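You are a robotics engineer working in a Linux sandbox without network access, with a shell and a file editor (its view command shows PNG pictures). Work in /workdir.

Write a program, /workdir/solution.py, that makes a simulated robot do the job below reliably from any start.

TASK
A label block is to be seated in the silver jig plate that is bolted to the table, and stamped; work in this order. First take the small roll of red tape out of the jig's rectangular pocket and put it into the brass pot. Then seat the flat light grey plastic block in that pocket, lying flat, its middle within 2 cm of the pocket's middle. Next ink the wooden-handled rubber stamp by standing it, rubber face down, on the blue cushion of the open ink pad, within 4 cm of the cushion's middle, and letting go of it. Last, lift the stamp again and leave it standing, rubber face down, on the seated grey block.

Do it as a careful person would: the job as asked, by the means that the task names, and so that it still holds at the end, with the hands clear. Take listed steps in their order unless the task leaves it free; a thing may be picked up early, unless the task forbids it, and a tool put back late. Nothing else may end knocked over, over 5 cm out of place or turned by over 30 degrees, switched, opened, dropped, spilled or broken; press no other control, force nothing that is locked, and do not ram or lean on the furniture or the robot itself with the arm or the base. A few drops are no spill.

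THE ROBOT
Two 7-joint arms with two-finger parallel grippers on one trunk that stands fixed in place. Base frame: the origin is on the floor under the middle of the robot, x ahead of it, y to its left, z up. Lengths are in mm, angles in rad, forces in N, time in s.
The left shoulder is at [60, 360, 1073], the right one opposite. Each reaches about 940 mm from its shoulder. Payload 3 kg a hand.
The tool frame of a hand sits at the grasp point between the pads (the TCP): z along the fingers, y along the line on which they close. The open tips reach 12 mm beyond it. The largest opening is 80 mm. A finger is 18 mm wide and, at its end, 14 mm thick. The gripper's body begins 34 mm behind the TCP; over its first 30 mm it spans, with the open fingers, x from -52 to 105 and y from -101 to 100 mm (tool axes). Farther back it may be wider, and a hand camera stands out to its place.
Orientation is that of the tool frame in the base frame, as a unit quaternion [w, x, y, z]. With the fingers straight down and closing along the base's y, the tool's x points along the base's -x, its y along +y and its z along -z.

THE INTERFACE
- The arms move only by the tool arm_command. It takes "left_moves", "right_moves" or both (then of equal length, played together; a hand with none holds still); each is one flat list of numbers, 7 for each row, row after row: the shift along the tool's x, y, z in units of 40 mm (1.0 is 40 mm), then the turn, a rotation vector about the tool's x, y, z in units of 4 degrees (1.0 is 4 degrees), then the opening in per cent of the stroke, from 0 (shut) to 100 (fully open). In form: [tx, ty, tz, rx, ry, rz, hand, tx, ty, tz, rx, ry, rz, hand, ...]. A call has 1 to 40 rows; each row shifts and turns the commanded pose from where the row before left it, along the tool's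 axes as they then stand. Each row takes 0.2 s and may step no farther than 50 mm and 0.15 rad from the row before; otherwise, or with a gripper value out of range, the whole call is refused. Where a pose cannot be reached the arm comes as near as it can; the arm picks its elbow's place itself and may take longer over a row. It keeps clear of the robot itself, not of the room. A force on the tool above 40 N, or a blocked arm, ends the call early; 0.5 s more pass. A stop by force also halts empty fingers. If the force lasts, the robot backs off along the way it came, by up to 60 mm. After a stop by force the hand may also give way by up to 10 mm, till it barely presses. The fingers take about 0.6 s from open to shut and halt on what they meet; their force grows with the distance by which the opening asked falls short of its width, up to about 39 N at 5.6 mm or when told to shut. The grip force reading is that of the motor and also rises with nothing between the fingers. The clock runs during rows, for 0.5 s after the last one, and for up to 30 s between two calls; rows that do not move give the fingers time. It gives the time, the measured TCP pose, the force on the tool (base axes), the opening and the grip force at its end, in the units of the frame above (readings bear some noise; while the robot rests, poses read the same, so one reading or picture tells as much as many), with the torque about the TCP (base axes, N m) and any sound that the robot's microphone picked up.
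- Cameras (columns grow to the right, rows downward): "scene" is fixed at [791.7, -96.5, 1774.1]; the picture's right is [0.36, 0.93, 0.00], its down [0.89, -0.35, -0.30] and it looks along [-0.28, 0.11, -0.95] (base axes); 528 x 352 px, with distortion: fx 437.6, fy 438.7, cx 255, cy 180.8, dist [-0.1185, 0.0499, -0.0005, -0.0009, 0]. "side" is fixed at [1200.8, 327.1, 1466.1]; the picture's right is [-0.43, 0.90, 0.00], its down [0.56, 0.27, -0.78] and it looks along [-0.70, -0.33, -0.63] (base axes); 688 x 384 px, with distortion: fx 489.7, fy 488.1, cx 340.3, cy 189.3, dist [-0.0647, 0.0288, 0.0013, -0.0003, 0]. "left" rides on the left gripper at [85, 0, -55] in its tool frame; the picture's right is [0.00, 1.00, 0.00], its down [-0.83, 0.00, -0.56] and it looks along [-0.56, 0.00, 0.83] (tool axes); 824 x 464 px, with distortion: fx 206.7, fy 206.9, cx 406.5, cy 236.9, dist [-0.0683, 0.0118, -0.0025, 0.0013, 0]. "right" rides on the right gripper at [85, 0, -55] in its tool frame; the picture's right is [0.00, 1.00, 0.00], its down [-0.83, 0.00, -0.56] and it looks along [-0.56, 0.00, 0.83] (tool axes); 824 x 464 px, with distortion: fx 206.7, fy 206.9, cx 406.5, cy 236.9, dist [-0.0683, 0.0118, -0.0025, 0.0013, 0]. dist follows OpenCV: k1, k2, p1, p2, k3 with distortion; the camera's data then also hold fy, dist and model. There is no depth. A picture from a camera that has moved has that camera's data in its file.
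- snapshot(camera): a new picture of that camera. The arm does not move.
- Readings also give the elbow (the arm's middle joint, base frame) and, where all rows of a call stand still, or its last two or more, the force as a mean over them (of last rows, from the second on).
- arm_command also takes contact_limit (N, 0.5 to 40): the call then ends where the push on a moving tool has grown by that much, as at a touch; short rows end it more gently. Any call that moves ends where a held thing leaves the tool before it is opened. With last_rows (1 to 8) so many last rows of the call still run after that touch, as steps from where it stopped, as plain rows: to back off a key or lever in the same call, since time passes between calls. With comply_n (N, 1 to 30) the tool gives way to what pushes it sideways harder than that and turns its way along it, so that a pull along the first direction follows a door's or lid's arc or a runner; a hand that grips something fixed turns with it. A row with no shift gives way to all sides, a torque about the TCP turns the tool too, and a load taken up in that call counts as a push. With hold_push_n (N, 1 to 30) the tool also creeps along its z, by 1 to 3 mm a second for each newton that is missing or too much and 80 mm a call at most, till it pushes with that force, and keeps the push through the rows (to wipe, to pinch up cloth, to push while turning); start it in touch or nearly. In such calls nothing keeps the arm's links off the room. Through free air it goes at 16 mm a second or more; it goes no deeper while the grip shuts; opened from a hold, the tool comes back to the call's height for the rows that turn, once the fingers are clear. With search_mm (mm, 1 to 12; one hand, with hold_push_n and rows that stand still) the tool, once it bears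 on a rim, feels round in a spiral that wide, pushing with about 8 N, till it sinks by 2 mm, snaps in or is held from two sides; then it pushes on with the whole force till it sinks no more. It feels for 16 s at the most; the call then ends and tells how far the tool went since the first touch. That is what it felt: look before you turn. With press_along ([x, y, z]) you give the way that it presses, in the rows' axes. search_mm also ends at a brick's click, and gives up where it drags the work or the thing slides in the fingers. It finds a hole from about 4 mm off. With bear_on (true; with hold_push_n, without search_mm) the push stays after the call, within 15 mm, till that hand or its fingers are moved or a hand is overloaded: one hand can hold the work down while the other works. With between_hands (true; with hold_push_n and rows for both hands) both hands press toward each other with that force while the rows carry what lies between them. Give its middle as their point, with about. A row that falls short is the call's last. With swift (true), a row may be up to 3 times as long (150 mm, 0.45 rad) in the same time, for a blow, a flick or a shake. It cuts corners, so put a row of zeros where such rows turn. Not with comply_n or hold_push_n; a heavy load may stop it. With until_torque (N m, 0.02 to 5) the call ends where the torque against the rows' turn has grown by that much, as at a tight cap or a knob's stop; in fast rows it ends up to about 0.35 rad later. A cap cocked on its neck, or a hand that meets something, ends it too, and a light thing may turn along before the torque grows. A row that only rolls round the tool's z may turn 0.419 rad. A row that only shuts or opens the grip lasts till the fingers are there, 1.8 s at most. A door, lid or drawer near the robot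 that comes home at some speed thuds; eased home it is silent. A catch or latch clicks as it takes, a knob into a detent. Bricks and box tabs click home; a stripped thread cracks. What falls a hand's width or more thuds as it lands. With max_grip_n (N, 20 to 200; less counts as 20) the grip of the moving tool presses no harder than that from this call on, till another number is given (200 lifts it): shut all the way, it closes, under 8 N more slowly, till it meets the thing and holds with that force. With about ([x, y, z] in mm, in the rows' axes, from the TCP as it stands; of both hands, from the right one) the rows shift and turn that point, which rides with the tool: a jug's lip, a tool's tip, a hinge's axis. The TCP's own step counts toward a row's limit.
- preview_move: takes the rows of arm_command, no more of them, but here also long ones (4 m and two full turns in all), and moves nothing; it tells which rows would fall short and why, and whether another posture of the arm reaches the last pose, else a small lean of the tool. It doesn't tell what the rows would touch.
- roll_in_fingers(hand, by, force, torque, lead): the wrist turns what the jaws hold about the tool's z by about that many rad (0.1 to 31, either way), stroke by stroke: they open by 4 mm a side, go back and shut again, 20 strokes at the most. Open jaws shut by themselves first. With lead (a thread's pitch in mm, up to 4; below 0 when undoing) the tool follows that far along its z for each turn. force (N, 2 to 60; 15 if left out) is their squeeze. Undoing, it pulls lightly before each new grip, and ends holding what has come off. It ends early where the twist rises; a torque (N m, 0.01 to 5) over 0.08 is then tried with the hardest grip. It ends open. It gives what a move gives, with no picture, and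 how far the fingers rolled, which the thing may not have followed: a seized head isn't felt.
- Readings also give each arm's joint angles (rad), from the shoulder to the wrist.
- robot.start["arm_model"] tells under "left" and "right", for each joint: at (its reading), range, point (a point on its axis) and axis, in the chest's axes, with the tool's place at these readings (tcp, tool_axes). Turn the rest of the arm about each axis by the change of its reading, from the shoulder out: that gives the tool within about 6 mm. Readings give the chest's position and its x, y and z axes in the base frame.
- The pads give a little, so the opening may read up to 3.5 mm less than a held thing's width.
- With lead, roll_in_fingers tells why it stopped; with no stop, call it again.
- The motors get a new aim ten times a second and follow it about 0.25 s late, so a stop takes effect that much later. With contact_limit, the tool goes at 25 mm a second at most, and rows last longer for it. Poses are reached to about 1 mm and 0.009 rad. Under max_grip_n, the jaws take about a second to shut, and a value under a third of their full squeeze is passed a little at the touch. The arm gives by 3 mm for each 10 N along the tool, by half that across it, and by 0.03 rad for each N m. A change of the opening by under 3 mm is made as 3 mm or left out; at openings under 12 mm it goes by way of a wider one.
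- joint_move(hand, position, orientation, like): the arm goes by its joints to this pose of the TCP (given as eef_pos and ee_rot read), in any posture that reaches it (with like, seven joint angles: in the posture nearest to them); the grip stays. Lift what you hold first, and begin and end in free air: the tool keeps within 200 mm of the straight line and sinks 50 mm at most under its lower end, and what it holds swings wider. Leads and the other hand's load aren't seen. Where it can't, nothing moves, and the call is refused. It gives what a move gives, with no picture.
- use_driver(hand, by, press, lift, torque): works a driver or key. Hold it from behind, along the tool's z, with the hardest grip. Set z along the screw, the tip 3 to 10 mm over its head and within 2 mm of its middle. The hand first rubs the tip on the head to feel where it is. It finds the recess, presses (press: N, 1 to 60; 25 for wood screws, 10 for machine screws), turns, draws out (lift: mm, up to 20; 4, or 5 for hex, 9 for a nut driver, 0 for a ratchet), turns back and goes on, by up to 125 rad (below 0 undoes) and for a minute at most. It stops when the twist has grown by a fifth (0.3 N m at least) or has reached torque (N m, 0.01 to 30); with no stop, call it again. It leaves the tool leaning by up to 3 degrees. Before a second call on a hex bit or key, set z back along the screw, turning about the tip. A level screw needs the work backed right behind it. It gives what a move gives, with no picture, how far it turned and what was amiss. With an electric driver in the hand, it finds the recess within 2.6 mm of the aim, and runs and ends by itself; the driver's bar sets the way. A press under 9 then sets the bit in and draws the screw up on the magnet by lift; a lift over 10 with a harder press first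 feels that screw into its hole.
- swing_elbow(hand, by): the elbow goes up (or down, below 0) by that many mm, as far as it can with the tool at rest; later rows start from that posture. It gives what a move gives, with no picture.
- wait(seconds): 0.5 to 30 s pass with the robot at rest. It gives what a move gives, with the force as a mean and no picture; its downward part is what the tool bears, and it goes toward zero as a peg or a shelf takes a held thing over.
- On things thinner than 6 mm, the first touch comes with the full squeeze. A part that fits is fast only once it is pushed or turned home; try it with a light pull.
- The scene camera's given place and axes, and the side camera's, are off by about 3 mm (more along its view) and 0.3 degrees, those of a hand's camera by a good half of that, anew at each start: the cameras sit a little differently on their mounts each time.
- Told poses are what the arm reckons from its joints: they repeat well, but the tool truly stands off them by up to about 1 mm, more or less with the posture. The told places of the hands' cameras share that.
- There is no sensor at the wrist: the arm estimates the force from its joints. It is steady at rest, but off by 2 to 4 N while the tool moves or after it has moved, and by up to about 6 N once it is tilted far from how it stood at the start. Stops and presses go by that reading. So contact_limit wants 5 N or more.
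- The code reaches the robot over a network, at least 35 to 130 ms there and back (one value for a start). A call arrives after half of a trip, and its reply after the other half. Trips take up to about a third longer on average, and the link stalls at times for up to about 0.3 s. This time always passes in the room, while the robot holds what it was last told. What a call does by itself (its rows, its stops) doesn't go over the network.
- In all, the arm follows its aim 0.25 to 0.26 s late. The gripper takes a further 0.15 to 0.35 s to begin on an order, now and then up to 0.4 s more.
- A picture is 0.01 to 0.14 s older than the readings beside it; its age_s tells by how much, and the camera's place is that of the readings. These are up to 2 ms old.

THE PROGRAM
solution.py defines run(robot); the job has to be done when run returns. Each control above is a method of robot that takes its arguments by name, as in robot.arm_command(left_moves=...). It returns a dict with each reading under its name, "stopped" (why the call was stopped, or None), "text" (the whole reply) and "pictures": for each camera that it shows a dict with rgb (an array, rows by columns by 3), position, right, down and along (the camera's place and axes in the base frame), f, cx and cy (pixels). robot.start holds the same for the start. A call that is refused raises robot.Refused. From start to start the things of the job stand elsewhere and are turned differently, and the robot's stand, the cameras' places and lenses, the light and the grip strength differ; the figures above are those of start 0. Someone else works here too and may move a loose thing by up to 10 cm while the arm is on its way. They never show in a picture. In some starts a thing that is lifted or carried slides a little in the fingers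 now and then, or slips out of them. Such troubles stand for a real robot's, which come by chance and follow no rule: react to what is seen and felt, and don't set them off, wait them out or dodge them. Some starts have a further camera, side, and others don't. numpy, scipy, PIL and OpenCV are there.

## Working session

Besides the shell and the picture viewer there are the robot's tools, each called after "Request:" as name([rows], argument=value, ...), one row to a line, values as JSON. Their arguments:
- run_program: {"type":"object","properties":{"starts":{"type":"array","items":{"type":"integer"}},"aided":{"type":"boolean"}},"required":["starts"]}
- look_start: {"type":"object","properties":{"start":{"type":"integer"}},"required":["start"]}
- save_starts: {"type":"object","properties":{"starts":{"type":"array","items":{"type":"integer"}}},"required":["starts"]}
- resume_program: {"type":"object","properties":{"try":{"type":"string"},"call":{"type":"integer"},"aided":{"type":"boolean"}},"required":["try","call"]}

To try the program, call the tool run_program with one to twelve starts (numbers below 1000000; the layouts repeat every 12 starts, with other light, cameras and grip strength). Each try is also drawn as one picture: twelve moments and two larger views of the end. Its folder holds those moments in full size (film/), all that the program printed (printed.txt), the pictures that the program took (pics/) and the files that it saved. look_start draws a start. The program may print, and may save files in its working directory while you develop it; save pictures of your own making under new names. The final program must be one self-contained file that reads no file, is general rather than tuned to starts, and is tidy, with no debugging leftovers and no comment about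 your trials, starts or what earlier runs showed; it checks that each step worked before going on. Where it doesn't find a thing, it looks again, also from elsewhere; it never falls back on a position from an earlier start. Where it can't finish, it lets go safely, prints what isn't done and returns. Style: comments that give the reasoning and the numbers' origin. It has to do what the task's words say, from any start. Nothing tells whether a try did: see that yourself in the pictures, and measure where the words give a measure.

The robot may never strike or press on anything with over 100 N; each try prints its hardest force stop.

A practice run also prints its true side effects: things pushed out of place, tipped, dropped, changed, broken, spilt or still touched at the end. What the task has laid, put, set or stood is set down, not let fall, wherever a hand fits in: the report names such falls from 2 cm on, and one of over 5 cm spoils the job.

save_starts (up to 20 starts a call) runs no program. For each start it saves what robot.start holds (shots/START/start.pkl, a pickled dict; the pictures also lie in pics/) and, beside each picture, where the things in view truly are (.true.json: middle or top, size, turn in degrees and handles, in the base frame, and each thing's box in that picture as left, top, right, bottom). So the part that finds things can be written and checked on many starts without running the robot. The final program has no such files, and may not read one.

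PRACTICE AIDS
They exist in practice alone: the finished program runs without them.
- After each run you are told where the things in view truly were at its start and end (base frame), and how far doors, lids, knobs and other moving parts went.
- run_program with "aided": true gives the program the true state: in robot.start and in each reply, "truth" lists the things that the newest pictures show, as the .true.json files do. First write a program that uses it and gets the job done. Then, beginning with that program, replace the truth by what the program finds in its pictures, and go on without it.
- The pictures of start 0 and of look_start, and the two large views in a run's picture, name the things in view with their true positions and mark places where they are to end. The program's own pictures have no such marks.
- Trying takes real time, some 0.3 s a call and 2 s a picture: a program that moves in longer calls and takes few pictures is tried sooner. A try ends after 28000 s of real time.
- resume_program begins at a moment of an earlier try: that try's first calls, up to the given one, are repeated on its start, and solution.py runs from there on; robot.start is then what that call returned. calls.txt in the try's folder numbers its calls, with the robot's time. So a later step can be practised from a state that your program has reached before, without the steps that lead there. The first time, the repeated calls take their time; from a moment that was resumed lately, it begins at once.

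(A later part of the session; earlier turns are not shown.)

```bash
cd /workdir && cat src/c_bench.py
```

```text
# ---------------------------------------------------------------- the bench

# In the order in which they are looked for: the later ones may rest on the earlier.
NAMES = ('pad', 'jig', 'block', 'pot', 'tape', 'stamp')
WORK_RADIUS = 1100.0  # neither arm gets farther from the robot's middle
CELL = 5.0            # the maps' cells
# The maps cover all that the arms can reach, to either side.
CORNER = np.array([-500.0, -1300.0])
GRID = np.stack(np.meshgrid(np.arange(CORNER[0], 1200, CELL), np.arange(CORNER[1], 1300, CELL),
                            [0.0], indexing='ij'), axis=-1)[:, :, 0]


def cells(points):
    """Map positions of points, as (column, row) like the pixels of a picture."""
    return ((np.asarray(points)[..., :2] - CORNER) / CELL)[..., ::-1]


def on_map(chart, points):
    index = np.round(cells(points)).astype(int)
    return chart[np.clip(index[..., 1], 0, chart.shape[0] - 1),
                 np.clip(index[..., 0], 0, chart.shape[1] - 1)]


def footprint(parts):
    return paint(GRID.shape[:2], [cells(part) for part in parts]) > 0


def inset(mask):
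    """For each cell of a mask, the distance to the nearest cell outside it."""
    return cv2.distanceTransform(mask.astype(np.uint8), cv2.DIST_L2, 5) * CELL


class Bench:
    """What is known of the bench and of the things on it."""

    def __init__(self):
        self.things = {}
        self.top = self.inside = self.bare = None
        self.fixtures = []              # (height, distance map) of all that isn't a known thing
        self.edge = self.inward = None  # a point of the front edge, and the way in from it

    # -- the top and its front edge

    def find_top(self, views):
        """The top is the rectangle round the largest stretch of its red-brown colour."""
        coloured = np.any([view.sample(view.table & view.seen, GRID + TABLE * UP) > 0.5
                           for view in views], axis=0)
        bare = opened(coloured, 2)
        count, labels, stats, _ = cv2.connectedComponentsWithStats(grown(bare, 8).astype(np.uint8))
        if count < 2:
            raise Setback('the bench is not in sight')
        points = GRID[bare & (labels == 1 + np.argmax(stats[1:, cv2.CC_STAT_AREA]))]
        nearest = points[np.argmin(np.linalg.norm(points, axis=1))]

        def straightness(angle):  # how much of the top lies along its front if that is the way in
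            depth = points @ heading(angle)
            return np.sum(depth < np.percentile(depth, 0.1) + 15)

        self.inward = max(bearing(nearest) + np.arange(-45, 45, 0.5), key=straightness)
        frame = turn('z', self.inward)
        low, high = np.percentile(points @ frame, (0.05, 99.95), axis=0)
        self.edge = frame @ [low[0], (low[1] + high[1]) / 2, TABLE]
        self.fit_edge(views[0], self.edge, (high[1] - low[1]) / 2, 25.0)
        self.top = footprint([(box(*(high - low)[:2], 0, 0) + (low + high) / 2) @ frame.T])
        self.inside = inset(self.top)

    def fit_edge(self, view, near, span, slack):
        """Fit the front edge to where the top's colour ends; says whether it was seen."""
        inward, left = heading(self.inward), heading(self.inward + 90)
        foot = self.edge + left * ((near - self.edge) @ left)
        along, across = np.arange(-span, span, 4.0), np.arange(-slack, slack, 0.5)
        grid = foot + along[:, None, None] * left + across[None, :, None] * inward
        colour = view.sample(view.table, grid)
        # The best place for a step from 0 to 1 in each line across the edge.
        step = np.argmin(np.cumsum(colour - 0.5, axis=1), axis=1)
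        good = ((view.sample(view.seen, grid).min(axis=1) > 0.5)
                & (colour[:, :8].mean(axis=1) < 0.2) & (colour[:, -8:].mean(axis=1) > 0.8))
        if good.sum() < 20:
            return False
        points = np.column_stack([along, across[step]])[good].astype(np.float32)
        dx, dy, x, y = cv2.fitLine(points, cv2.DIST_WELSCH, 1.5, 0.001, 0.001).ravel()
        self.edge = foot + x * left + y * inward
        self.inward -= np.degrees(np.arctan(dy / dx))
        return True

    def from_edge(self, point):
        return float((point - self.edge) @ heading(self.inward))

    # -- the things

    def support(self, name, point):
        """The height of what a thing at that place would rest on."""
        height = TABLE
        jig, pad, block, pot = (self.things.get(key) for key in ('jig', 'pad', 'block', 'pot'))
        if jig and jig.covers(point, JIG):
            height += POCKET[2] if jig.covers(point, POCKET) else JIG[2]
        if pad and pad.covers(point, CUSHION):
            height = TABLE + CUSHION[2]
        if block and name != 'block' and block.covers(point, BLOCK):
            height = block.at[2] + BLOCK[2]
        if pot and name == 'tape' and apart(pot.at, point) < POT_RADIUS:
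            height = TABLE + POT_FLOOR
        return height

    def guesses(self, patch, posture, yaws):
        """Poses of a thing in one posture whose outlines sit on the patch."""
        view, name = patch.view, patch.name
        body = np.vstack(SHAPES[name]) @ posture.T
        face = np.vstack(FACES[name]) @ posture.T
        middle = (face.min(axis=0) + face.max(axis=0)) / 2
        lift = -min(body[:, 2].min(), 0.0)
        floor = TABLE
        for _ in range(2):  # the place tells the support, and the support the place
            point = view.at_height(patch.middle, floor + lift + middle[2])
            if point is None or np.hypot(*point[:2]) > WORK_RADIUS or not on_map(grown(self.top, 4), point):
                return []
            floor = TABLE if name in ('pot', 'pad') else self.support(name, point)
        point[2] = floor + lift + middle[2]
        return [Thing(name, point - turn('z', yaw) @ middle, turn('z', yaw) @ posture) for yaw in yaws]

    def find_coloured(self, view, name, least):
        """The tape, pot, stamp or pad, if a pose of it overlaps a patch by at least that share."""
        level, half_turn, full_turn = np.eye(3), range(0, 180, 20), range(0, 360, 20)
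        postures = {'pot': [(level, [0])], 'pad': [(level, half_turn)],
                    'tape': [(level, [0]), (turn('x', 90), half_turn)],
                    # Fallen, it lies on a long side or leans on an end and the knob.
                    'stamp': [(level, half_turn), (turn('x', 91), full_turn),
                              (turn('y', 109), full_turn)]}[name]
        known = self.things.get(name)
        best, best_overlap = None, least
        for mask in patches(view, name):
            patch = Patch(view, name, mask)
            if name == 'tape' and self.in_pot(patch):
                return Thing(name, self.things['pot'].at + (POT_FLOOR + TAPE_RADIUS) * UP, turn('x', 90))
            for posture, yaws in postures:
                guesses = self.guesses(patch, posture, yaws)
                if not guesses or best_overlap > 0.88:
                    continue
                expected = view.outline(guesses[0].parts(FACES)) & patch.open
                if not 0.4 < patch.mask.sum() / max(expected.sum(), 1) < 2.5:
                    continue
                thing, overlap = patch.explain(guesses, (6.0, 6.0, 10.0) if len(yaws) > 1 else (6.0, 6.0))
                # From afar two postures can look alike: a change of posture has to be plain.
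                if thing.upright != (known.upright if known else True):
                    overlap -= 0.08
                if overlap > best_overlap and patch.in_sight(thing) > least - 0.1:
                    best, best_overlap = thing, overlap
        if best and name == 'pad':  # the lid is on the side where the bench is hidden
            flipped = Thing(name, best.at, turn('z', 180) @ best.axes)
            lid = np.array([(x, y, 5) for x in range(-45, 50, 10) for y in range(45, 105, 10)])
            best = max(best, flipped, key=lambda pad: np.mean(
                view.sample(~view.table, (lid @ pad.axes.T + pad.at)[None])
                * on_map(self.top, lid @ pad.axes.T + pad.at)))
        if best:
            best.overlap = best_overlap
        return best

    def in_pot(self, patch):
        """Whether the patch shows within the pot's mouth, and fills some of it."""
        pot = self.things.get('pot')
        if not pot or patch.view.depth(pot.at) < 50:
            return False
        mouth = patch.view.outline([lathe((POT_RADIUS + 3, POT_HEIGHT)) + pot.at])
        return (patch.mask & mouth).sum() > max(0.9 * patch.mask.sum(), 0.04 * mouth.sum())

    def find_plate(self, view, name):
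        """The jig or the block: a pale grey rectangle of its size with the bench around it."""
        length, width, height = JIG if name == 'jig' else BLOCK
        level = GRID + (TABLE + height) * UP
        seen = (view.sample(view.seen, level) > 0.5) & self.top
        table = (view.sample(view.table, level) > 0.5) & seen
        if table.sum() < 200:
            return None
        # Against the bench the plates are twice as bright or more; glare and the pad's lid less.
        light = view.sample(view.light, level)
        bright = light > 1.6 * np.median(light[table])
        pale, table = bright & (view.sample(view.grey, level) > 0.5), table & ~bright
        others = [part for key, thing in self.things.items()
                  if key != name and key in ('jig', 'pad') for part in thing.parts()]
        seen &= ~footprint(others) & ~grown(view.sample(view.colour['tape'], level) > 0.5, 1)
        inner = np.where(pale, 1.0, np.where(table, -1.0, 0.0)).astype(np.float32) * seen
        outer = (table & seen).astype(np.float32)
        best, best_score = None, 1.0
        for yaw in range(0, 180, 6):
            face, rim = [paint((53, 53), [cells(box(length + more, width + more, 0, 0) @ turn('z', yaw).T
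                                                + np.append(CORNER + 26 * CELL, 0))]).astype(np.float32)
                         for more in (-5, 25)]
            rim -= face
            score = (cv2.filter2D(inner, -1, face / face.sum()) + 0.7 * cv2.filter2D(outer, -1, rim / rim.sum()))
            cell = np.unravel_index(np.argmax(score), score.shape)
            if score[cell] > best_score:
                best, best_score = Thing(name, GRID[cell] + TABLE * UP, turn('z', yaw)), score[cell]
        found = best and fit_plate(view, best)
        if found:
            found.overlap = best_score
        return found

    def update(self, view, wanted, others=()):
        """Take in what a picture shows; gives those of the wanted things that it doesn't.

        The others are seen in passing, often aslant or half hidden, so they
        count only where the picture is good and they have plainly moved.
        """
        missing = []
        for name in (name for name in NAMES if name in wanted or name in others):
            if name in ('jig', 'block'):
                thing = self.find_plate(view, name)
            else:
                thing = self.find_coloured(view, name, 0.65 if name in wanted else 0.8)
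            known = self.things.get(name)
            if thing:
                thing.doubt = 2 + 4 * view.grain(thing.at)
            if name in wanted and not thing:
                missing.append(name)
            elif name in wanted or (thing and known and thing.doubt < 15 and thing.upright == known.upright
                                    and apart(thing.at, known.at) > thing.doubt + known.doubt):
                self.things[name] = thing
        return missing

    # -- what is in the way

    def chart_fixtures(self, views):
        """Heights of what else stands on the bench.

        A place is free from that height up at which a camera sees the bench
        or a known thing through it.  Stretches under 45 mm wide that hide the
        bench (ports, scratches, the cord) are flat.
        """
        known = [part for thing in self.things.values() for part in thing.parts()]
        clear = [(view, (view.table | grown(view.outline(known), 3)) & view.seen) for view in views]
        self.fixtures, standing = [], self.inside > 20
        for height in (45.0, 70.0, 95.0, 120.0):
            free = np.any([view.sample(mask, GRID + (TABLE + height) * UP) > 0.5 for view, mask in clear], axis=0)
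            standing = opened(standing & ~opened(free, 2), 4)
            self.fixtures.append((TABLE + min(height + 25, TALLEST), inset(~standing)))
        # Beside the bench nothing was measured, and a cabinet stands there: keep above 1080.
        beside = ((GRID - self.edge) @ heading(self.inward) > -110) & (inset(~self.top) > 140)
        self.fixtures.append((1080.0, inset(~beside)))
        self.bare = self.top & closed(np.any([view.sample(view.table & view.seen, GRID + TABLE * UP) > 0.5
                                              for view in views[:1]], axis=0), 1)
        self.bare |= footprint(known) & self.top

    def obstacles(self, but=(), with_top=False):
        """The fixtures and all things but those named."""
        layers = self.fixtures + [(TABLE, inset(~self.top))] * with_top
        for name, thing in self.things.items():
            if name not in but:
                layers += [(part[:, 2].max(), inset(~footprint([part]))) for part in thing.parts()]
        return Obstacles(layers)

    def free_spots(self, name):
        """Bare places, 25 mm apart, that have 55 mm of room and lie well in from the edges."""
        others = [part for key, thing in self.things.items() if key != name for part in thing.parts()]
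        room = (inset(self.bare & ~footprint(others)) > 55) & (self.inside > 75)
        return GRID[::5, ::5][room[::5, ::5]] + TABLE * UP


class Obstacles:
    """Upright prisms, each given by its height and a map of the distance to it."""

    def __init__(self, layers):
        self.heights = np.array([height for height, _ in layers])
        self.maps = np.stack([chart for _, chart in layers], axis=-1)

    def clearance(self, points):
        above = np.maximum(points[:, 2:] - self.heights, 0)
        return float(np.hypot(on_map(self.maps, points), above).min())

    def lift(self, points, margin):
        """By how much the points must rise to pass over all that is within the margin."""
        needed = self.heights + margin - points[:, 2:]
        return np.max(needed, where=on_map(self.maps, points) < margin, initial=-np.inf)
```

```bash
cd /workdir && cat src/d_arm.py src/e_plan.py
```

```text
# ---------------------------------------------------------------- the arms
# A hand's pose is (x, y, z, yaw, pitch, roll).  With all angles 0 the fingers
# point down and the camera is on the side toward -x.  Pitch leans the fingers
# about their closing line, above 0 with the camera under; roll tips that line.

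FINGERS_DOWN = np.diag([-1.0, 1.0, -1.0])
STROKE, TIP = 80.0, 12.0
CAMERA = np.array([85.0, 0.0, -55.0])


def pose_at(point, yaw, pitch=0.0, roll=0.0):
    return np.array([*point, yaw, pitch, roll], float)


def axes_of(pose):
    return turn('z', pose[3]) @ turn('y', -pose[4]) @ turn('x', -pose[5]) @ FINGERS_DOWN


def pose_of(point, axes):
    lean = axes @ FINGERS_DOWN
    return pose_at(point, bearing(lean[:, 0]), bearing((np.hypot(*lean[:2, 0]), lean[2, 0])),
                   -bearing((lean[2, 2], lean[2, 1])))


def shifted(pose, offset):
    return pose + [*offset, 0, 0, 0]


def placed(points, pose):
    return points @ axes_of(pose).T + pose[:3]


def between(start, end, step, angle):
    """Poses from start (left out) to end, no more than a step and an angle apart."""
    change = end - start
    count = int(np.ceil(max(np.linalg.norm(change[:3]) / step, np.linalg.norm(change[3:]) / angle, 1)))
    return [start + change * (index + 1) / count for index in range(count)]


def in_hand(thing, pose):
    axes = axes_of(pose)
    return Thing(thing.name, (thing.at - pose[:3]) @ axes, axes.T @ thing.axes)


def in_room(held, pose):
    return Thing(held.name, placed(held.at, pose), axes_of(pose) @ held.axes)


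def hand_for(held, at, axes):
    """The hand's pose that brings what it holds to that place and attitude."""
    hand = axes @ held.axes.T
    return pose_of(at - hand @ held.at, hand)


def lattice(xs, ys, zs):
    return np.array(list(itertools.product(xs, ys, zs)), float)


def finger_parts(gap):
    """Both fingers in the tool's frame: 14 mm thick at the tip, 27 at the root."""
    return [np.vstack([lattice((-9, 9), side * (gap / 2 + np.array([0, 14])), [TIP]),
                       lattice((-13, 13), side * (gap / 2 + np.array([0, 27])), [-34])])
            for side in (-1, 1)]


# The underside of the gripper, its box at the back, the camera, and the wrist.
HAND = np.vstack([lattice((-28, 0, 28), np.linspace(-101, 101, 13), (-36, -66)),
                  lattice([-53], (-30, 0, 30), (-46, -76)),
                  lattice((55, 80, 103), (-22, 0, 22), (-54, -84)),
                  lathe((50, -105), (55, -140), (85, -175), (100, -215))])


@functools.lru_cache
def hand_points(gap):
    return np.vstack([HAND, *finger_parts(gap), *[(part[:4] + part[4:]) / 2 for part in finger_parts(gap)]])


class Arm:
    """One arm: its reach, its rows and its camera."""

    def __init__(self, robot, side):
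        self.robot, self.side, self.reading = robot, side, robot.start
        self.sign = 1 if side == 'left' else -1
        self.shoulder = np.add(robot.start['chest position'], robot.start['arm_model'][side]['point'][0])
        self.opening = min(self.gap, STROKE)
        self.held = None  # the thing in the fingers, in the tool's frame

    @property
    def gap(self):
        return self.reading[self.side + '_finger_gap']

    @property
    def pose(self):
        w, x, y, z = self.reading[self.side + '_ee_rot']
        return self.wound(pose_of(self.reading[self.side + '_eef_pos'],
                                  Rotation.from_quat([x, y, z, w]).as_matrix()))

    def twist(self, pose):
        """The last joint's turn from the middle of its range, which is 164 degrees each way."""
        return wrap(pose[3] - bearing(pose[:3] - self.shoulder) + 45 * self.sign)

    def wound(self, pose):
        """The same pose, its yaw counted so that no move passes the last joint's stop."""
        middle = bearing(pose[:3] - self.shoulder) - 45 * self.sign
        return pose_at(pose[:3], middle + self.twist(pose), *pose[4:])

    def slack(self, pose):
        """The reach to spare.  By the arm's model the wrist lies 207 behind the TCP
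        and 88 to the side, and gets 719 from the shoulder with the elbow straight."""
        along = axes_of(pose)[:, 2]
        offset = self.shoulder - pose[:3] + 207 * along
        axial = offset @ along
        return 719 - np.hypot(axial, np.linalg.norm(offset - axial * along) - 88)

    def rows(self, poses, step, angle):
        rows, last = [], self.pose
        for target in poses:
            for pose in between(last, target, step, angle):
                axes = axes_of(last)
                spin = Rotation.from_matrix(axes.T @ axes_of(pose)).as_rotvec(degrees=True)
                rows.append([*((pose - last)[:3] @ axes / 40), *(spin / 4), 100 * self.opening / STROKE])
                last = pose
        return rows

    def can_follow(self, poses):
        """Whether the arm gets through these poses from its present posture."""
        rows = self.rows(poses, 300.0, 45.0)
        try:
            reply = self.robot.preview_move(**{self.side + '_moves': np.ravel(rows).tolist()})
        except self.robot.Refused:
            return False
        return 'fall short' not in reply['text']

    def send(self, rows, **options):
        """Play the rows; gives the reason if they were cut short."""
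        for first in range(0, len(rows), 40):
            moves = {self.side + '_moves': np.ravel(rows[first:first + 40]).tolist()}
            self.reading = self.robot.arm_command(**moves, **options)
            if self.reading['stopped']:
                break
        stopped = self.reading['stopped']
        if self.held and ('left the tool' in (stopped or '') or self.gap < 4):
            name, self.held = self.held.name, None
            raise Setback(f'the {name} slipped out of the fingers')
        return stopped

    def move(self, *poses, step=45.0, angle=7.0, **options):
        """Go through the poses in free air."""
        stopped = self.send(self.rows(poses, step, angle), **options)
        miss = self.pose - poses[-1]
        if stopped or np.linalg.norm(miss[:3]) > 8 or np.abs(wrap(miss[3:])).max() > 4:
            raise Setback(f'the {self.side} arm did not get through: {stopped or "it fell short"}')

    def feel(self, pose, force=6.0):
        """Go slowly toward a pose; says whether something was touched on the way."""
        return bool(self.send(self.rows([pose], 4.0, 2.0), contact_limit=force))

    def set_gap(self, opening):
        self.opening = opening
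        self.send([[0.0] * 6 + [100 * opening / STROKE]])

    def view(self):
        """A picture from the hand's camera, in which the hand itself counts as unseen."""
        picture = self.robot.snapshot(camera=self.side)['pictures'][self.side]
        own = finger_parts(self.gap) + [lattice((-28, 15), (-101, 101), (-34, -50))]
        return View(picture, [placed(part, self.pose) for part in own])

    def check_hold(self, view):
        """See how the tape or the stamp lies in the fingers now: between the flat
        pads it can slide two ways and turn about the closing line."""
        pose, held = self.pose, self.held
        expected = view.outline(in_room(held, pose).parts())
        masks = [mask for mask in patches(view, held.name) if (mask & expected).any()]
        if not masks:
            return
        patch = Patch(view, held.name, max(masks, key=lambda mask: (mask & expected).sum()))

        def posed(change):
            tilt = turn('y', change[2] if len(change) > 2 else 0.0)
            return in_room(Thing(held.name, tilt @ held.at + [change[0], 0, change[1]], tilt @ held.axes), pose)

        round_about_pads = abs(held.axes[1, 2]) > 0.9 and held.name == 'tape'
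        thing, _ = fit(view, patch.weight, posed, np.array([3.0, 3.0, 8.0][:3 - round_about_pads]))
        thing.overlap = patch.overlap(thing)
        self.last_fit = thing
        if patch.overlap(thing) > 0.75:
            self.held = in_hand(thing, pose)

# ---------------------------------------------------------------- planning

HOVER = 60.0   # the hand looks once more from this far above a grip
MARGIN = 9.0   # the least clearance: a picture's error and the maps' coarseness


def cost_of(option):
    return option[0]


def strain(arm, pose, points, obstacles):
    """How awkward a pose is, or None where it is out of reach or in something's way."""
    slack, twist = min(arm.slack(pose), arm.slack(shifted(pose, HOVER * UP))), abs(arm.twist(pose))
    if slack < 5 or twist > 152:
        return None
    clearance = obstacles.clearance(placed(points, pose))
    if clearance < MARGIN:
        return None
    return max(35 - slack, 0) + 1.5 * max(30 - clearance, 0) + 0.3 * max(twist - 110, 0)


def effort(start, end):
    """The cost of a move, on the scale of `strain`."""
    change = np.abs(end - start)
    return 0.02 * np.linalg.norm(change[:3]) + 0.05 * change[3] + 0.1 * change[4:].sum()


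def ranked(arm, start, options, gap, obstacles, spread=15.0):
    """The possible ones of (cost, pose, note), cheapest first, with the move from
    start and their strain added; those dearer than the best by the spread are left out."""
    options = [(cost, arm.wound(pose), note) for cost, pose, note in options]
    options = sorted(((cost + effort(start, pose), pose, note) for cost, pose, note in options), key=cost_of)
    result, best = [], np.inf
    for cost, pose, note in options:
        if cost > best + spread:
            break
        extra = strain(arm, pose, hand_points(gap), obstacles)
        if extra is not None:
            result.append((cost + extra, pose, note))
            best = min(best, cost + extra)
    return sorted(result, key=cost_of)


def taut(heights):
    """The lowest string that passes over all these heights."""
    heights, index = np.array(heights), np.arange(len(heights))
    for first, last in itertools.combinations(index, 2):
        span = index[first:last + 1]
        heights[span] = np.maximum(heights[span], np.interp(span, (first, last), heights[[first, last]]))
    return heights


def route(arm, bench, start, goal):
    """Poses that lead straight up, over or round what is in the way, and straight down.

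    A load is carried low, so that it takes no harm if it slips, and over the bench.
    """
    held, points = arm.held, hand_points(round(arm.gap))
    obstacles = bench.obstacles(but=[held.name] if held else [], with_top=True)
    margin, detours = 25.0, [0]
    if held:
        points = np.vstack([points, *held.parts()])
        margin, detours = 15.0, [0, 50, -50, 100, -100, 160, -160]
    across = heading(bearing(goal - start) + 90)
    best, best_cost = None, np.inf
    for detour in detours:
        via = shifted((start + goal) / 2, detour * across)
        path = np.array([start, *between(start, via, 25.0, 7.0), *between(via, goal, 25.0, 7.0)])
        needed = np.array([pose[2] + obstacles.lift(placed(points, pose), margin) for pose in path])
        needed = np.max([needed, np.append(needed[1:], 0), np.append(0, needed[:-1])], axis=0)
        needed[[0, -1]] = np.maximum(needed[[0, -1]], (start[2], goal[2]))
        path[:, 2] = taut(np.maximum(needed, TABLE))
        cost = 3 * path[:, 2].mean() + 0.4 * (apart(start, via) + apart(via, goal))
        cost += 1000 * (min(arm.slack(pose) for pose in path) < 3)
        if detour:
            cost += 1000 * (on_map(bench.inside, placed(held.at, via)) < 50)
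        if cost < best_cost:
            best, best_cost = path, cost
    return [*best, goal]


# Each of these yields (cost, the hand's pose, the thing as it would lie in the hand).

YAWS = range(0, 360, 15)


def grips_on_flat_tape(tape):
    """From outside, leaning by 30 degrees, so that a quarter turn stands it on edge with
    the hand still off the bench.  The fingers' lowest corners stay 6 mm above its underside."""
    for yaw in YAWS:
        pose = pose_at(tape.at + 12 * UP - 3 * heading(yaw), yaw, 30)
        yield 0.0, pose, in_hand(Thing('tape', tape.at, turn('z', yaw)), pose)


def grips_on_standing_tape(tape):
    """By its faces, near the top of its wall: so it reaches the pot's floor while the
    gripper's body is still above the rim.  The ring is round, so any lean gives the same hold."""
    held = Thing('tape', (0, 0, 26), turn('x', 90))
    for side, pitch in itertools.product((90, -90), (0, 15, -15, 30, -30)):
        pose = pose_at(tape.at, bearing(tape.axes[:, 2]) + side, pitch)
        yield 0.2 * abs(pitch), shifted(pose, -axes_of(pose) @ held.at), held


def grips_on_standing_stamp(stamp):
    """By the round knob, from any side; leaning the hand adds up to 105 mm of reach."""
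    for yaw, pitch in itertools.product(YAWS, (0, 15, -15, 30, -30, 45, -45, -55)):
        pose = pose_at(stamp.at + (KNOB - 2) * UP, yaw, pitch)
        yield 0.3 * abs(pitch), pose, in_hand(stamp, pose)


def grips_on_lying_stamp(stamp):
    """By the knob, leaning so that a quarter turn stands it up."""
    knob = stamp.at + stamp.axes @ ((KNOB - 2) * UP)
    for side, pitch in ((0, -35), (0, -45), (180, 35)):
        pose = pose_at(knob + 3 * UP, bearing(stamp.axes[:, 2]) + side, pitch)
        yield 0.5 * abs(pitch + 45), pose, in_hand(stamp, pose)


# Each of these yields (cost, the hand's pose with the thing set down, None).

def places_on_edge(held, spots):
    """The tape on edge.  The closing line stays level, and a tilt in the fingers is undone."""
    tilt = np.degrees(np.arctan2(-held.axes[0, 2], -held.axes[2, 2]))  # 30 as gripped flat
    pitches = [wrap(tilt - 90, 180)] if abs(held.axes[1, 2]) < 0.5 else [0, 15, 30]
    for (cost, spot), yaw, pitch in itertools.product(spots, range(0, 360, 30), pitches):
        pose = pose_at(spot + TAPE_RADIUS * UP, yaw, max(pitch, -64))
        yield cost + 0.2 * max(pitch, 0), shifted(pose, -axes_of(pose) @ held.at), None


def places_in_pot(held, pot):
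    """The fingers' roots have 5 mm of room in the mouth, so the hand may lean but little."""
    for yaw, pitch in itertools.product(YAWS, (0, 6, -6, 12, -12)):
        pose = pose_at(pot.at + (POT_FLOOR + TAPE_RADIUS) * UP, yaw, pitch)
        yield 2.0 * abs(pitch), shifted(pose, -axes_of(pose) @ held.at), None


def places_on_face(held, base, size):
    """The stamp on the cushion or the block, its whole rubber 4 mm in from the face's edges."""
    top = base.at + size[2] * UP
    for angle in (0, 10, -10, 20, -20, 30, -30, 45, -45, 60, -60, 90):
        reach = np.abs(turn('z', angle)[:2, :2]) @ (31, 16)
        room = np.array(size[:2]) / 2 - reach - 4
        if room.min() < 0:
            continue
        for flip, along, across in itertools.product((0, 180), (0, 1, -1), (0, 1, -1)):
            offset = np.minimum(room, (18, 10)) * (along, across)
            at = top + base.axes @ [*offset, 0]
            yield (0.25 * abs(angle) + 1.2 * np.linalg.norm(offset),
                   hand_for(held, at, turn('z', base.yaw + angle + flip)), None)


def places_on_bench(held, spots):
    for (cost, spot), yaw in itertools.product(spots, range(0, 360, 30)):
        yield cost, hand_for(held, spot, turn('z', yaw)), None


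def views_from_above(point):
    """The camera at a point; straight under it, it sees no side faces of what lies there.
    It looks 34 degrees toward the fingers, so the hand leans the other way."""
    for yaw in range(0, 360, 30):
        pose = pose_at(point, yaw, -18)
        yield 0.0, shifted(pose, -axes_of(pose) @ CAMERA), None


def presses_on(block, spot):
    """Both fingertips on the block about a spot, as far apart as it has room for."""
    for angle, pitch in itertools.product(range(0, 360, 30), (0, 15, 30)):
        room = np.array(BLOCK[:2]) / 2 - np.abs(spot) - 12
        gap = min(2 * np.min(room / np.maximum(np.abs(heading(angle + 90)[:2]), 0.01)) - 14, 72)
        drop = TIP * np.cos(np.radians(pitch)) + 9 * np.sin(np.radians(pitch))
        at = block.at + block.axes @ [*spot, 0] + (BLOCK[2] + drop) * UP
        yield 0.2 * (72 - gap) + 0.5 * pitch, pose_at(at, block.yaw + angle, pitch), round(gap)


class Scoop:
    """The hand that holds the block by its faces, fingers sloping down along a heading."""

    def __init__(self, arm, inward, slope):
        self.angles = (inward - 90 * arm.sign, 0.0, -(90 - slope) * arm.sign)
        self.arm, self.inward = arm, heading(inward)
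        self.along = self.inward * np.cos(np.radians(slope)) - UP * np.sin(np.radians(slope))
        self.above = self.inward * np.sin(np.radians(slope)) + UP * np.cos(np.radians(slope))

    def with_tip(self, point, gap):
        """The pose that has the lower fingertip's inner edge at a point."""
        return self.arm.wound(pose_at(point - TIP * self.along + gap / 2 * self.above, *self.angles))

    def with_far_edge(self, point, bite):
        """The pose that has the held block's lower far edge at a point."""
        return self.with_tip(point - (BLOCK[1] - bite) * self.along, BLOCK[2])


def grip_width(held):
    if held.name == 'tape':
        return TAPE_WIDTH if abs(held.axes[1, 2]) > 0.5 else 2 * TAPE_RADIUS
    return 30.0 if held.name == 'stamp' else BLOCK[2]


def letting_go(held):
    """The opening with which the fingers leave a thing."""
    return min(grip_width(held) + 30, STROKE)
```

```bash
cd /workdir && cat src/f_job.py src/z_debug.py; cat build.py ed.py lg.sh
```

```text
# ---------------------------------------------------------------- the job

OVERHANG = 26.0  # of the block's 80 mm: its middle stays 14 mm on the bench
BITE = 19.0      # how far the lower finger reaches under it, 7 mm short of the bench


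class Job:
    def __init__(self, robot):
        self.robot, self.bench = robot, Bench()
        self.things = self.bench.things
        self.arms = [Arm(robot, 'right'), Arm(robot, 'left')]
        self.busy = None  # the arm that is out over the bench
        self.seated = self.inked = False

    # -- getting about and looking

    def rest_pose(self, arm):
        """Off to its own side and above the cabinet, out of the scene camera's way."""
        place = arm.shoulder + 400 * heading(self.bench.inward + 42 * arm.sign)
        return arm.wound(pose_at((place[0], place[1], 1150.0), self.bench.inward + 20 * arm.sign))

    def travel(self, arm, goal):
        """Bring one arm to a pose; the other is put out of the way first."""
        if self.busy is not arm:
            self.retire()
        self.busy = arm
        arm.move(*route(arm, self.bench, arm.pose, goal))

    def retire(self):
        arm, self.busy = self.busy, None
        if arm:
            arm.move(*route(arm, self.bench, arm.pose, self.rest_pose(arm)))

    def scene(self):
        return View(self.robot.snapshot(camera='scene')['pictures']['scene'])

    def begin(self):
        self.bench.find_top([View(self.robot.start['pictures']['scene'])])
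        for arm in self.arms:
            rest = self.rest_pose(arm)
            arm.opening = STROKE
            arm.move(shifted(arm.pose, max(rest[2] - arm.pose[2], 0) * UP), rest)
        views = [self.scene()] + [arm.view() for arm in self.arms]
        self.bench.find_top(views)
        self.bench.update(views[0], NAMES)
        self.bench.chart_fixtures(views)

    def survey(self):
        """Find the things anew; what the scene camera misses, the hands look for."""
        self.retire()
        wanted = [name for name in NAMES if name not in self.things or name in self.loose()]
        missing = self.bench.update(self.scene(), wanted)
        places = [self.things[name].at for name in ('pot', 'jig') if name in self.things]
        bench = self.bench
        foot = bench.edge - heading(bench.inward + 90) * (bench.edge @ heading(bench.inward + 90))
        places += [foot + 130 * heading(bench.inward) + offset * heading(bench.inward + 90)
                   for offset in (0, 250, -250, 500, -500)]
        for place in places:
            if missing and on_map(bench.top, place):
                with contextlib.suppress(Setback):
                    missing = bench.update(self.view_from_above(place, 260.0).view(), missing)
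        if missing:
            raise Setback(f'the {" and the ".join(missing)} cannot be found')

    def loose(self):
        """The things that have still to be watched."""
        return ['pad', 'pot', 'stamp'] + ['tape'] * (not self.tape_in_pot()) + ['block'] * (not self.seated)

    def look(self, arm, *wanted):
        """Refresh what the hand's camera shows.  What is wanted and not there
        may have been moved, so it is looked for from higher up and from the scene camera."""
        view = arm.view()
        others = [name for name in self.loose() if name != 'block']
        if arm.held:
            others = [name for name in others if name != arm.held.name]
            arm.check_hold(view)
        missing = self.bench.update(view, wanted, others)
        if missing:
            missing = self.bench.update(self.scene(), missing)
        if missing and arm.slack(shifted(arm.pose, 70 * UP)) > 5:
            arm.move(shifted(arm.pose, 70 * UP))
            view = arm.view()
            missing = self.bench.update(view, missing)
        if missing:
            raise Setback(f'the {" and the ".join(missing)} is not where it was')
        return view

    def choose(self, options, gap, but=(), arms=None, lift=0.0):
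        """The cheapest (arm, pose, note) that an arm does get to."""
        obstacles, options = self.bench.obstacles(but), list(options)
        found = [(cost, arm, pose, note) for arm in arms or self.arms
                 for cost, pose, note in ranked(arm, arm.pose, options, gap, obstacles)]
        for _, arm, pose, note in sorted(found, key=cost_of)[:8]:
            if arm.can_follow([shifted(pose, lift * UP), pose]):
                return arm, pose, note
        raise Setback('no pose of a hand is free and in reach')

    def view_from_above(self, point, height=190.0):
        """Bring a camera over a point; gives its arm."""
        arm, pose, _ = self.choose(views_from_above(point + height * UP), STROKE)
        self.travel(arm, pose)
        return arm

    def hover_over(self, plan, height, *needed):
        """Go above the planned pose and look; plan anew till the plan holds at close range."""
        arm, pose, note = plan()
        for _ in range(4):
            self.travel(arm, shifted(pose, height * UP))
            self.look(arm, *needed)
            last, (arm, pose, note) = arm, plan()
            change = shifted(pose, height * UP) - arm.pose
            if arm is last and np.linalg.norm(change[:3]) < 20 and np.abs(change[3:]).max() < 10:
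                arm.move(shifted(pose, height * UP))
                return arm, pose, note
        raise Setback('things do not stay where they are')

    # -- the tape and the stamp: picking up and setting down

    def beneath(self, point):
        """The flat things in or on which a point is."""
        return [key for key, size in (('jig', JIG), ('pad', CUSHION), ('block', BLOCK))
                if key in self.things and self.things[key].covers(point, size)]

    def plan_transfer(self, name, grips, places, target):
        """The best (arm, pose, hold) for a grip after which there is also a place, or None."""
        thing = self.things[name]
        here = self.bench.obstacles(but=[name, *self.beneath(thing.at)])
        there = self.bench.obstacles(but=[name, *target])
        plans, best = [], np.inf
        for arm in self.arms:
            for cost, pose, held in ranked(arm, arm.pose, grips(thing), STROKE, here, spread=np.inf):
                if cost > best:
                    break
                for extra, end, _ in ranked(arm, pose, places(held), letting_go(held), there, spread=0)[:1]:
                    best = min(best, cost + extra)
                    plans.append((cost + extra, arm, pose, held, end))
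        for _, arm, pose, held, end in sorted(plans, key=cost_of)[:10]:
            above, above_end = shifted(pose, HOVER * UP), shifted(end, HOVER * UP)
            if arm.can_follow([above, pose, above, above_end, end]):
                return arm, pose, held
        return None

    def spots_toward(self, name, goal):
        """(cost, place) of bare places on the way to a goal, from which one arm can go on to it."""
        def stretch(arm, point, limit):  # 800 mm is the reach with a hand nearly upright, 880 leaning
            distance = apart(arm.shoulder, point)
            return 0.1 * max(distance - limit + 100, 0) + 100 * (distance > limit)

        start = self.things[name].at
        spots = [(0.05 * (apart(spot, start) + apart(spot, goal))
                  + min(stretch(arm, spot, 850) + stretch(arm, goal, 800 if name == 'tape' else 880)
                        for arm in self.arms), spot) for spot in self.bench.free_spots(name)]
        return sorted(spots, key=cost_of)[:40]

    def transfer(self, name, goal, places):
        """Take the tape or the stamp a step toward its goal.

        Where it can't go there in one grip (the tape lies flat, or no arm
        reaches both ends) it is stood on a bare place on the way.
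        """
        def plan():
            thing, at = self.things[name], self.things[goal].at
            spots = self.spots_toward(name, at)
            if name == 'tape':
                grips = grips_on_flat_tape if thing.upright else grips_on_standing_tape
                ways = [(places, [goal])] * (not thing.upright)
                ways.append((lambda held: places_on_edge(held, spots), []))
            else:
                grips = grips_on_standing_stamp if thing.upright else grips_on_lying_stamp
                ways = [(places, [goal, *self.beneath(at)]), (lambda held: places_on_bench(held, spots), [])]
            for way, target in ways:
                found = self.plan_transfer(name, grips, way, target)
                if found:
                    return found[0], found[1], (found[2], way, target)
            raise Setback(f'no hand can take the {name} on')

        arm, pose, (held, way, target) = self.hover_over(plan, HOVER, name)
        self.pick(arm, pose, held)
        self.set_down(arm, way, target)
        self.look(arm, name)

    def pick(self, arm, pose, held):
        arm.set_gap(STROKE if grip_width(held) > 25 else 60.0)
        if arm.feel(pose, 10.0):
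            raise Setback(f'the hand met something on its way down to the {held.name}')
        arm.set_gap(0.0)
        if abs(arm.gap - grip_width(held)) > 6:
            raise Setback(f'the fingers did not close on the {held.name}')
        arm.held = held
        arm.move(shifted(arm.pose, 20 * UP), step=10.0)

    def set_down(self, arm, places, target):
        name = arm.held.name
        # Over the pot the tape has to clear the rim; elsewhere it is kept close to where it goes.
        height = POT_HEIGHT + 12 if 'pot' in target else 25.0
        needed = [key for key in target if key in ('pot', 'pad')]

        def plan():
            return self.choose(places(arm.held), letting_go(arm.held), [name, *target], [arm], height)

        for _ in range(3):
            _, pose, _ = self.hover_over(plan, height, *needed)
            arm.feel(shifted(pose, -6 * UP))
            print('   down', arm.pose[2] - pose[2], bool(arm.reading['stopped']))
            if arm.pose[2] < pose[2] + 7:
                break
            arm.move(shifted(pose, height * UP), step=15.0)
        else:
            raise Setback(f'the {name} catches on something on its way down')
        self.things[name] = in_room(arm.held, arm.pose)
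        self.things[name].doubt = 8.0
        arm.set_gap(arm.gap + 7 if 'pot' in target else letting_go(arm.held))
        arm.held = None
        arm.move(shifted(arm.pose, max(height, HOVER) * UP), step=15.0)

    # -- the block

    def station(self):
        """Where on the front edge the block is to overhang, and the arm that takes it there."""
        bench, block = self.bench, self.things['block']
        obstacles = bench.obstacles(but=['block'])
        yaw = block.yaw + wrap(bench.inward + 90 - block.yaw, 180)
        foot = block.at + heading(bench.inward) * (BLOCK[1] / 2 - OVERHANG - bench.from_edge(block.at))
        foot[2] = TABLE
        rim = lattice(np.linspace(-60, 60, 9), np.linspace(-40, 40, 5), [1.0])
        options = []
        for arm, offset in itertools.product(self.arms, range(-240, 250, 10)):
            goal = Thing('block', foot + offset * heading(bench.inward + 90), turn('z', yaw))
            poses = [Scoop(arm, bench.inward, 25).with_far_edge(goal.at + 40 * heading(bench.inward), BITE),
                     Scoop(arm, bench.inward, 45).with_far_edge(self.things['jig'].at + 40 * heading(bench.inward), BITE)]
            room = [obstacles.clearance(rim @ turn('z', block.yaw + share * (yaw - block.yaw)).T
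                                        + block.at + share * (goal.at - block.at)) for share in np.linspace(0, 1, 9)]
            if (min(arm.slack(pose) for pose in poses) > 15 and min(room) >= min(room[0], 10) - 5.5 and room[-1] > 0
                    and obstacles.clearance(placed(hand_points(40), poses[0])) > MARGIN):
                options.append((0.1 * abs(offset) + max(12 - room[-1], 0) - 0.01 * arm.slack(poses[1]), arm, goal))
        if not options:
            raise Setback('the block has no free way to the edge')
        return min(options, key=cost_of)[1:]

    def slide(self, goal, spot):
        """Press on the block and draw it along: the pads hold it better than the bench does."""
        def plan():
            block = self.things['block']
            obstacles = self.bench.obstacles(but=['block', 'jig'])
            options = []
            for cost, pose, gap in presses_on(block, spot):
                grip = in_hand(block, pose)
                end = hand_for(grip, (*goal.at[:2], block.at[2]), goal.axes)
                options.append((cost, pose, (gap, end)))
            for arm in self.arms:
                pass
            return self.choose([option for option in options
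                                if obstacles.clearance(placed(hand_points(option[2][0]), option[2][1])) > MARGIN],
                               72, ['block', 'jig'], lift=HOVER)

        arm, pose, (gap, end) = self.hover_over(plan, HOVER, 'block')
        arm.set_gap(gap)
        arm.move(shifted(pose, 15 * UP))
        if not arm.feel(shifted(pose, -5 * UP)):
            raise Setback('the fingers did not meet the block')
        print('   touch', arm.pose[2] - pose[2])
        change = [*(end - pose)[:2], 0, wrap(end[3] - pose[3]), 0, 0]
        self.rub(arm, [arm.pose + change])
        arm.move(shifted(arm.pose, 30 * UP), step=15.0)
        self.things['block'] = Thing('block', goal.at, goal.axes, doubt=15.0)

    def rub(self, arm, poses):
        """Go through the poses while pressing down with 6 N."""
        downward = (-UP @ axes_of(arm.pose)).tolist()
        stopped = arm.send(arm.rows(poses, 5.0, 3.0), hold_push_n=6.0, press_along=downward)
        if stopped:
            raise Setback(f'the block does not slide: {stopped}')

    def bring_block_to_edge(self):
        """The block is as wide as the hand opens and too flat to take from above,
        so it is drawn over the bench's edge to be taken by its faces."""
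        for _ in range(6):
            block = self.things['block']
            above = block.at + max(30 - self.bench.from_edge(block.at), 0) * heading(self.bench.inward)
            view = self.look(self.view_from_above(above), 'block')
            block = self.things['block']
            if not self.bench.fit_edge(view, block.at, 200.0, 25.0):
                raise Setback('the edge of the bench is not in sight')
            arm, goal = self.station()
            change = goal.at - block.at
            print('   station', change, wrap(goal.yaw - block.yaw))
            if (abs(change @ heading(self.bench.inward)) < 3 and np.linalg.norm(change) < 12
                    and abs(wrap(goal.yaw - block.yaw)) < 3):
                return arm
            # The fingers press on the half that stays on the bench.
            self.slide(goal, np.array([0.0, 8 * np.sign(goal.axes[:, 1] @ heading(self.bench.inward))]))
        raise Setback('the block does not follow the fingers')

    def scoop(self, arm):
        block = self.things['block']
        inward = self.bench.inward + wrap(block.yaw + 90 - self.bench.inward, 180)
        hand, gap = Scoop(arm, inward, 25), 40.0
        far_edge = block.at + BLOCK[1] / 2 * hand.inward
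        under = hand.with_tip(far_edge - (BLOCK[1] - BITE) * hand.inward - 14 * UP, gap)
        before = shifted(under, -35 * hand.along)
        if self.busy is not arm:
            self.retire()
        arm.set_gap(gap)
        self.travel(arm, shifted(before, -10 * hand.inward + 50 * UP))
        arm.move(shifted(before, -10 * hand.inward), before, step=20.0)
        if arm.feel(under, 8.0) or arm.feel(hand.with_far_edge(far_edge, BITE), 10.0):
            raise Setback('the finger met something under the block')
        arm.set_gap(0.0)
        if abs(arm.gap - BLOCK[2]) > 4:
            raise Setback('the fingers did not close on the block')
        arm.held = Thing('block', (0, 0, TIP - BITE + BLOCK[1] / 2), turn('x', 90))
        arm.held.at -= arm.held.axes[:, 2] * BLOCK[2] / 2
        arm.move(shifted(arm.pose, 25 * UP + 30 * hand.inward), step=10.0)

    def lay_in(self, arm):
        jig = self.things['jig']
        hand = Scoop(arm, self.bench.inward + wrap(jig.yaw + 90 - self.bench.inward, 180), 45)
        far_edge = jig.at + (BLOCK[1] / 2 - 1.5) * hand.inward + POCKET[2] * UP
        pose = hand.with_far_edge(far_edge, BITE)
        self.travel(arm, shifted(pose, 25 * UP))
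        arm.move(shifted(pose, 25 * UP))
        arm.view()
        arm.feel(shifted(pose, -5 * UP))
        print('   lay', arm.pose[2] - pose[2], bool(arm.reading['stopped']))
        gap = 48.0
        arm.set_gap(gap)
        arm.held = None
        for slope, reach in ((30, 66), (20, 70), (13, 74), (11, 78)):
            tip = far_edge + reach * (np.sin(np.radians(slope)) * UP - np.cos(np.radians(slope)) * hand.inward)
            arm.feel(hand.with_tip(tip, gap))
        arm.move(shifted(arm.pose, -18 * hand.inward), step=4.0)
        arm.move(shifted(arm.pose, -10 * hand.inward + 60 * UP), step=20.0)
        self.things['block'] = Thing('block', jig.at + POCKET[2] * UP, jig.axes, doubt=5.0)

    def settle_block(self):
        block = self.things['block']
        self.look(self.view_from_above(block.at))
        arm, pose, gap = self.choose([option for option in presses_on(block, np.zeros(2))
                                      if abs(wrap(option[1][3] - block.yaw, 180)) == 60], 72, ['block', 'jig'], lift=HOVER)
        self.travel(arm, shifted(pose, 25 * UP))
        arm.set_gap(gap)
        arm.feel(shifted(pose, -5 * UP))
        print('   seat', arm.pose[2] - pose[2])
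        if arm.pose[2] > pose[2] + 2:
            start = arm.pose
            self.rub(arm, [shifted(start, block.axes @ offset) for offset in
                           ((0, 6, 0), (6, 6, 0), (6, -6, 0), (-6, -6, 0), (-6, 6, 0), (0, 0, 0))])
            print('   seat', arm.pose[2] - pose[2])
        self.seated = arm.pose[2] < pose[2] + 2
        arm.move(shifted(arm.pose, 30 * UP), step=15.0)

    def seat_block(self):
        self.look(self.view_from_above(self.things['jig'].at), 'jig')
        arm = self.bring_block_to_edge()
        self.scoop(arm)
        self.lay_in(arm)
        self.settle_block()

    # -- the whole

    def tape_in_pot(self):
        tape, pot = self.things.get('tape'), self.things.get('pot')
        return bool(tape and pot and apart(tape.at, pot.at) < POT_RADIUS)

    def stands_on(self, base, size):
        stamp = self.things['stamp']
        return stamp.upright and self.things[base].covers(stamp.at, size, -16)

    def step(self):
        """Do the next thing that is still to do; says whether all is done."""
        things = self.things
        if not self.tape_in_pot():
            self.transfer('tape', 'pot', lambda held: places_in_pot(held, things['pot']))
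        elif not self.seated:
            self.seat_block()
        elif not self.inked:
            self.transfer('stamp', 'pad', lambda held: places_on_face(held, things['pad'], CUSHION))
            self.inked = self.stands_on('pad', CUSHION)
        elif not self.stands_on('block', BLOCK):
            self.transfer('stamp', 'block', lambda held: places_on_face(held, things['block'], BLOCK))
        else:
            return True
        return False

    def back_off(self):
        """After a setback: set down what is still held, open the hand and lift it clear."""
        arm = self.busy
        if not arm:
            return
        if arm.held and arm.held.name != 'block':
            name = arm.held.name
            spots = sorted(((0.05 * apart(spot, arm.pose), spot) for spot in self.bench.free_spots(name)), key=cost_of)
            way = places_on_edge if name == 'tape' else places_on_bench
            with contextlib.suppress(Setback):
                self.set_down(arm, lambda held: way(held, spots[:40]), [])
        if arm.held:
            arm.feel(pose_at((*arm.pose[:2], TABLE), *arm.pose[3:]))
            arm.held = None
            arm.set_gap(min(arm.gap + 15, STROKE))
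        arm.move(shifted(arm.pose, 60 * UP), step=20.0)
        arm.set_gap(STROKE)


def run(robot):
    job = Job(robot)
    job.begin()
    lost = len(job.things) < len(NAMES)
    for _ in range(20):
        try:
            if lost:
                job.back_off()
                job.survey()
            lost = False
            if job.step():
                break
        except Setback as setback:
            print('Setback:', setback)
            lost = True
    job.retire()

# ======================= debug only
import time as _time
np.set_printoptions(precision=1, suppress=True, linewidth=220)
_TN = {'tape': 'insulating tape', 'pot': 'brass oil pot', 'block': 'plastic test coupon', 'jig': 'pocket of the coupon jig', 'stamp': 'rubber stamp', 'pad': 'ink pad'}
_S = {'truth': [], 'n': 0, 't': 0}
def _true(name):
    for t in _S['truth'] or []:
        if t['name'] == _TN[name] and (('top' in t) == (name in ('jig', 'pad'))): return t
class _Robot:
    def __init__(s, robot): s.r = robot; s.start = robot.start; s.Refused = robot.Refused; _S['truth'] = robot.start.get('truth')
    def __getattr__(s, k):
        f = getattr(s.r, k)
        def g(**kw):
            r = f(**kw); _S['n'] += 1; _S['t'] = r.get('time_s', _S['t'])
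            if k == 'snapshot':
                _S['truth'] = r.get('truth')
                for n in _TN:
                    t = _true(n)
                    if t:
                        c = np.array(t.get('centre', t.get('top'))); o = _S.get(n)
                        if o is None or np.linalg.norm(o - c) > 1.5: print(f"      true {n} {c} yaw {t['yaw']:.0f} tilt {t.get('tilt', 0):.0f}  [{_S['n']}]"); _S[n] = c
            if k == 'preview_move' and 'fall short' in r['text']: print('      preview:', r['text'][:160])
            if r.get('stopped') and 'as much as was asked' not in r['stopped']: print('      STOP', _S['n'], r['stopped'])
            if k == 'arm_command' and 'sound' in r['text'].lower(): print('      SOUND', _S['n'], [l for l in r['text'].split('\n') if 'sound' in l.lower()])
            return r
        return g
_update = Bench.update
def _upd(self, view, wanted, others=()):
    old = dict(self.things); found = _update(self, view, wanted, others); out = ''
    for n in NAMES:
        th = self.things.get(n)
        if th is not None and th is not old.get(n):
            t = _true(n); out += f' | {n}'
            if t:
                c = np.array(t.get('centre', t.get('top'))); mid = th.at + th.axes @ [0, 0, 39 if n == 'stamp' else 0]
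                out += f" e{(mid - c)[:2]}" + (f" {wrap(th.yaw - t['yaw'], 180):.1f}d" if n not in ('pot', 'tape') else '')
            else: out += f' {th.at}'
            out += f" q{getattr(th, 'overlap', 0):.2f} ±{th.doubt:.0f}" + ('' if th.upright else ' LYING')
    print(f"    see[{_S['n']}]{out}", *(['MISSING', found] if found else []))
    return found
Bench.update = _upd
def _trace(cls, name):
    f = getattr(cls, name)
    def g(self, *a, **k):
        t0 = _time.process_time()
        print(f"  > {name} [{_S['n']}] t={_S['t']:.0f}", *[x.side if isinstance(x, Arm) else x for x in a if isinstance(x, (str, np.ndarray, Arm, list))])
        return f(self, *a, **k)
    setattr(cls, name, g)
for _n in ('transfer', 'pick', 'set_down', 'slide', 'scoop', 'lay_in', 'settle_block', 'survey'): _trace(Job, _n)
_ch = Arm.check_hold
def _check(self, view):
    h0 = self.held; self.last_fit = None; _ch(self, view); h = self.held; t = _true(h.name); th = in_room(h, self.pose)
    e = th.at + th.axes @ [0, 0, 39 if h.name == 'stamp' else 0] - t['centre'] if t else None
    print(f"    hold {h.name} moved {h.at - h0.at} {np.degrees(np.arcsin((h.axes @ h0.axes.T)[0, 2])):.1f}d q{self.last_fit.overlap if self.last_fit else 0:.2f} err {e} tilt {np.degrees(np.arccos(min(abs(th.axes[2, 2]), 1))):.1f} true {t and t['tilt']}")
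Arm.check_hold = _check
_log = []
def print(*a): _log.append(' '.join(str(round(x, 1) if isinstance(x, float) else x)[:900] for x in a))
_run = run
def run(robot):
    try: _run(_Robot(robot))
    except Exception:
        import traceback; print(traceback.format_exc()[-900:])
    print('END t', _S['t'], 'calls', _S['n'], 'cpu', round(_time.process_time()))
    open('log.txt', 'w').write('\n'.join(_log) + '\n')
import sys,glob
parts=sorted(glob.glob('/workdir/src/[a-m]_*.py'))+sys.argv[2:]
open(sys.argv[1],'w').write(''.join(open(p).read() for p in parts))
def sub(p,*pairs):
    p='/workdir/src/'+p; s=open(p).read()
    for a,b in pairs:
        assert s.count(a)==1,(p,a,s.count(a)); s=s.replace(a,b)
    open(p,'w').write(s)
def cut(p,a,b,new):
    p='/workdir/src/'+p; s=open(p).read(); i=s.index(a); j=s.index(b,i) if b else len(s); open(p,'w').write(s[:i]+new+s[j:])
#!/bin/bash
# lg.sh run [pattern to drop]
tail -n +7 runs/$1/log.txt | grep -v -E "^    see\[[0-9]+\]$" | sed 's/stopped in row/row/; s/; the commanded pose.*//' | uniq | cut -c1-${2:-170}
```

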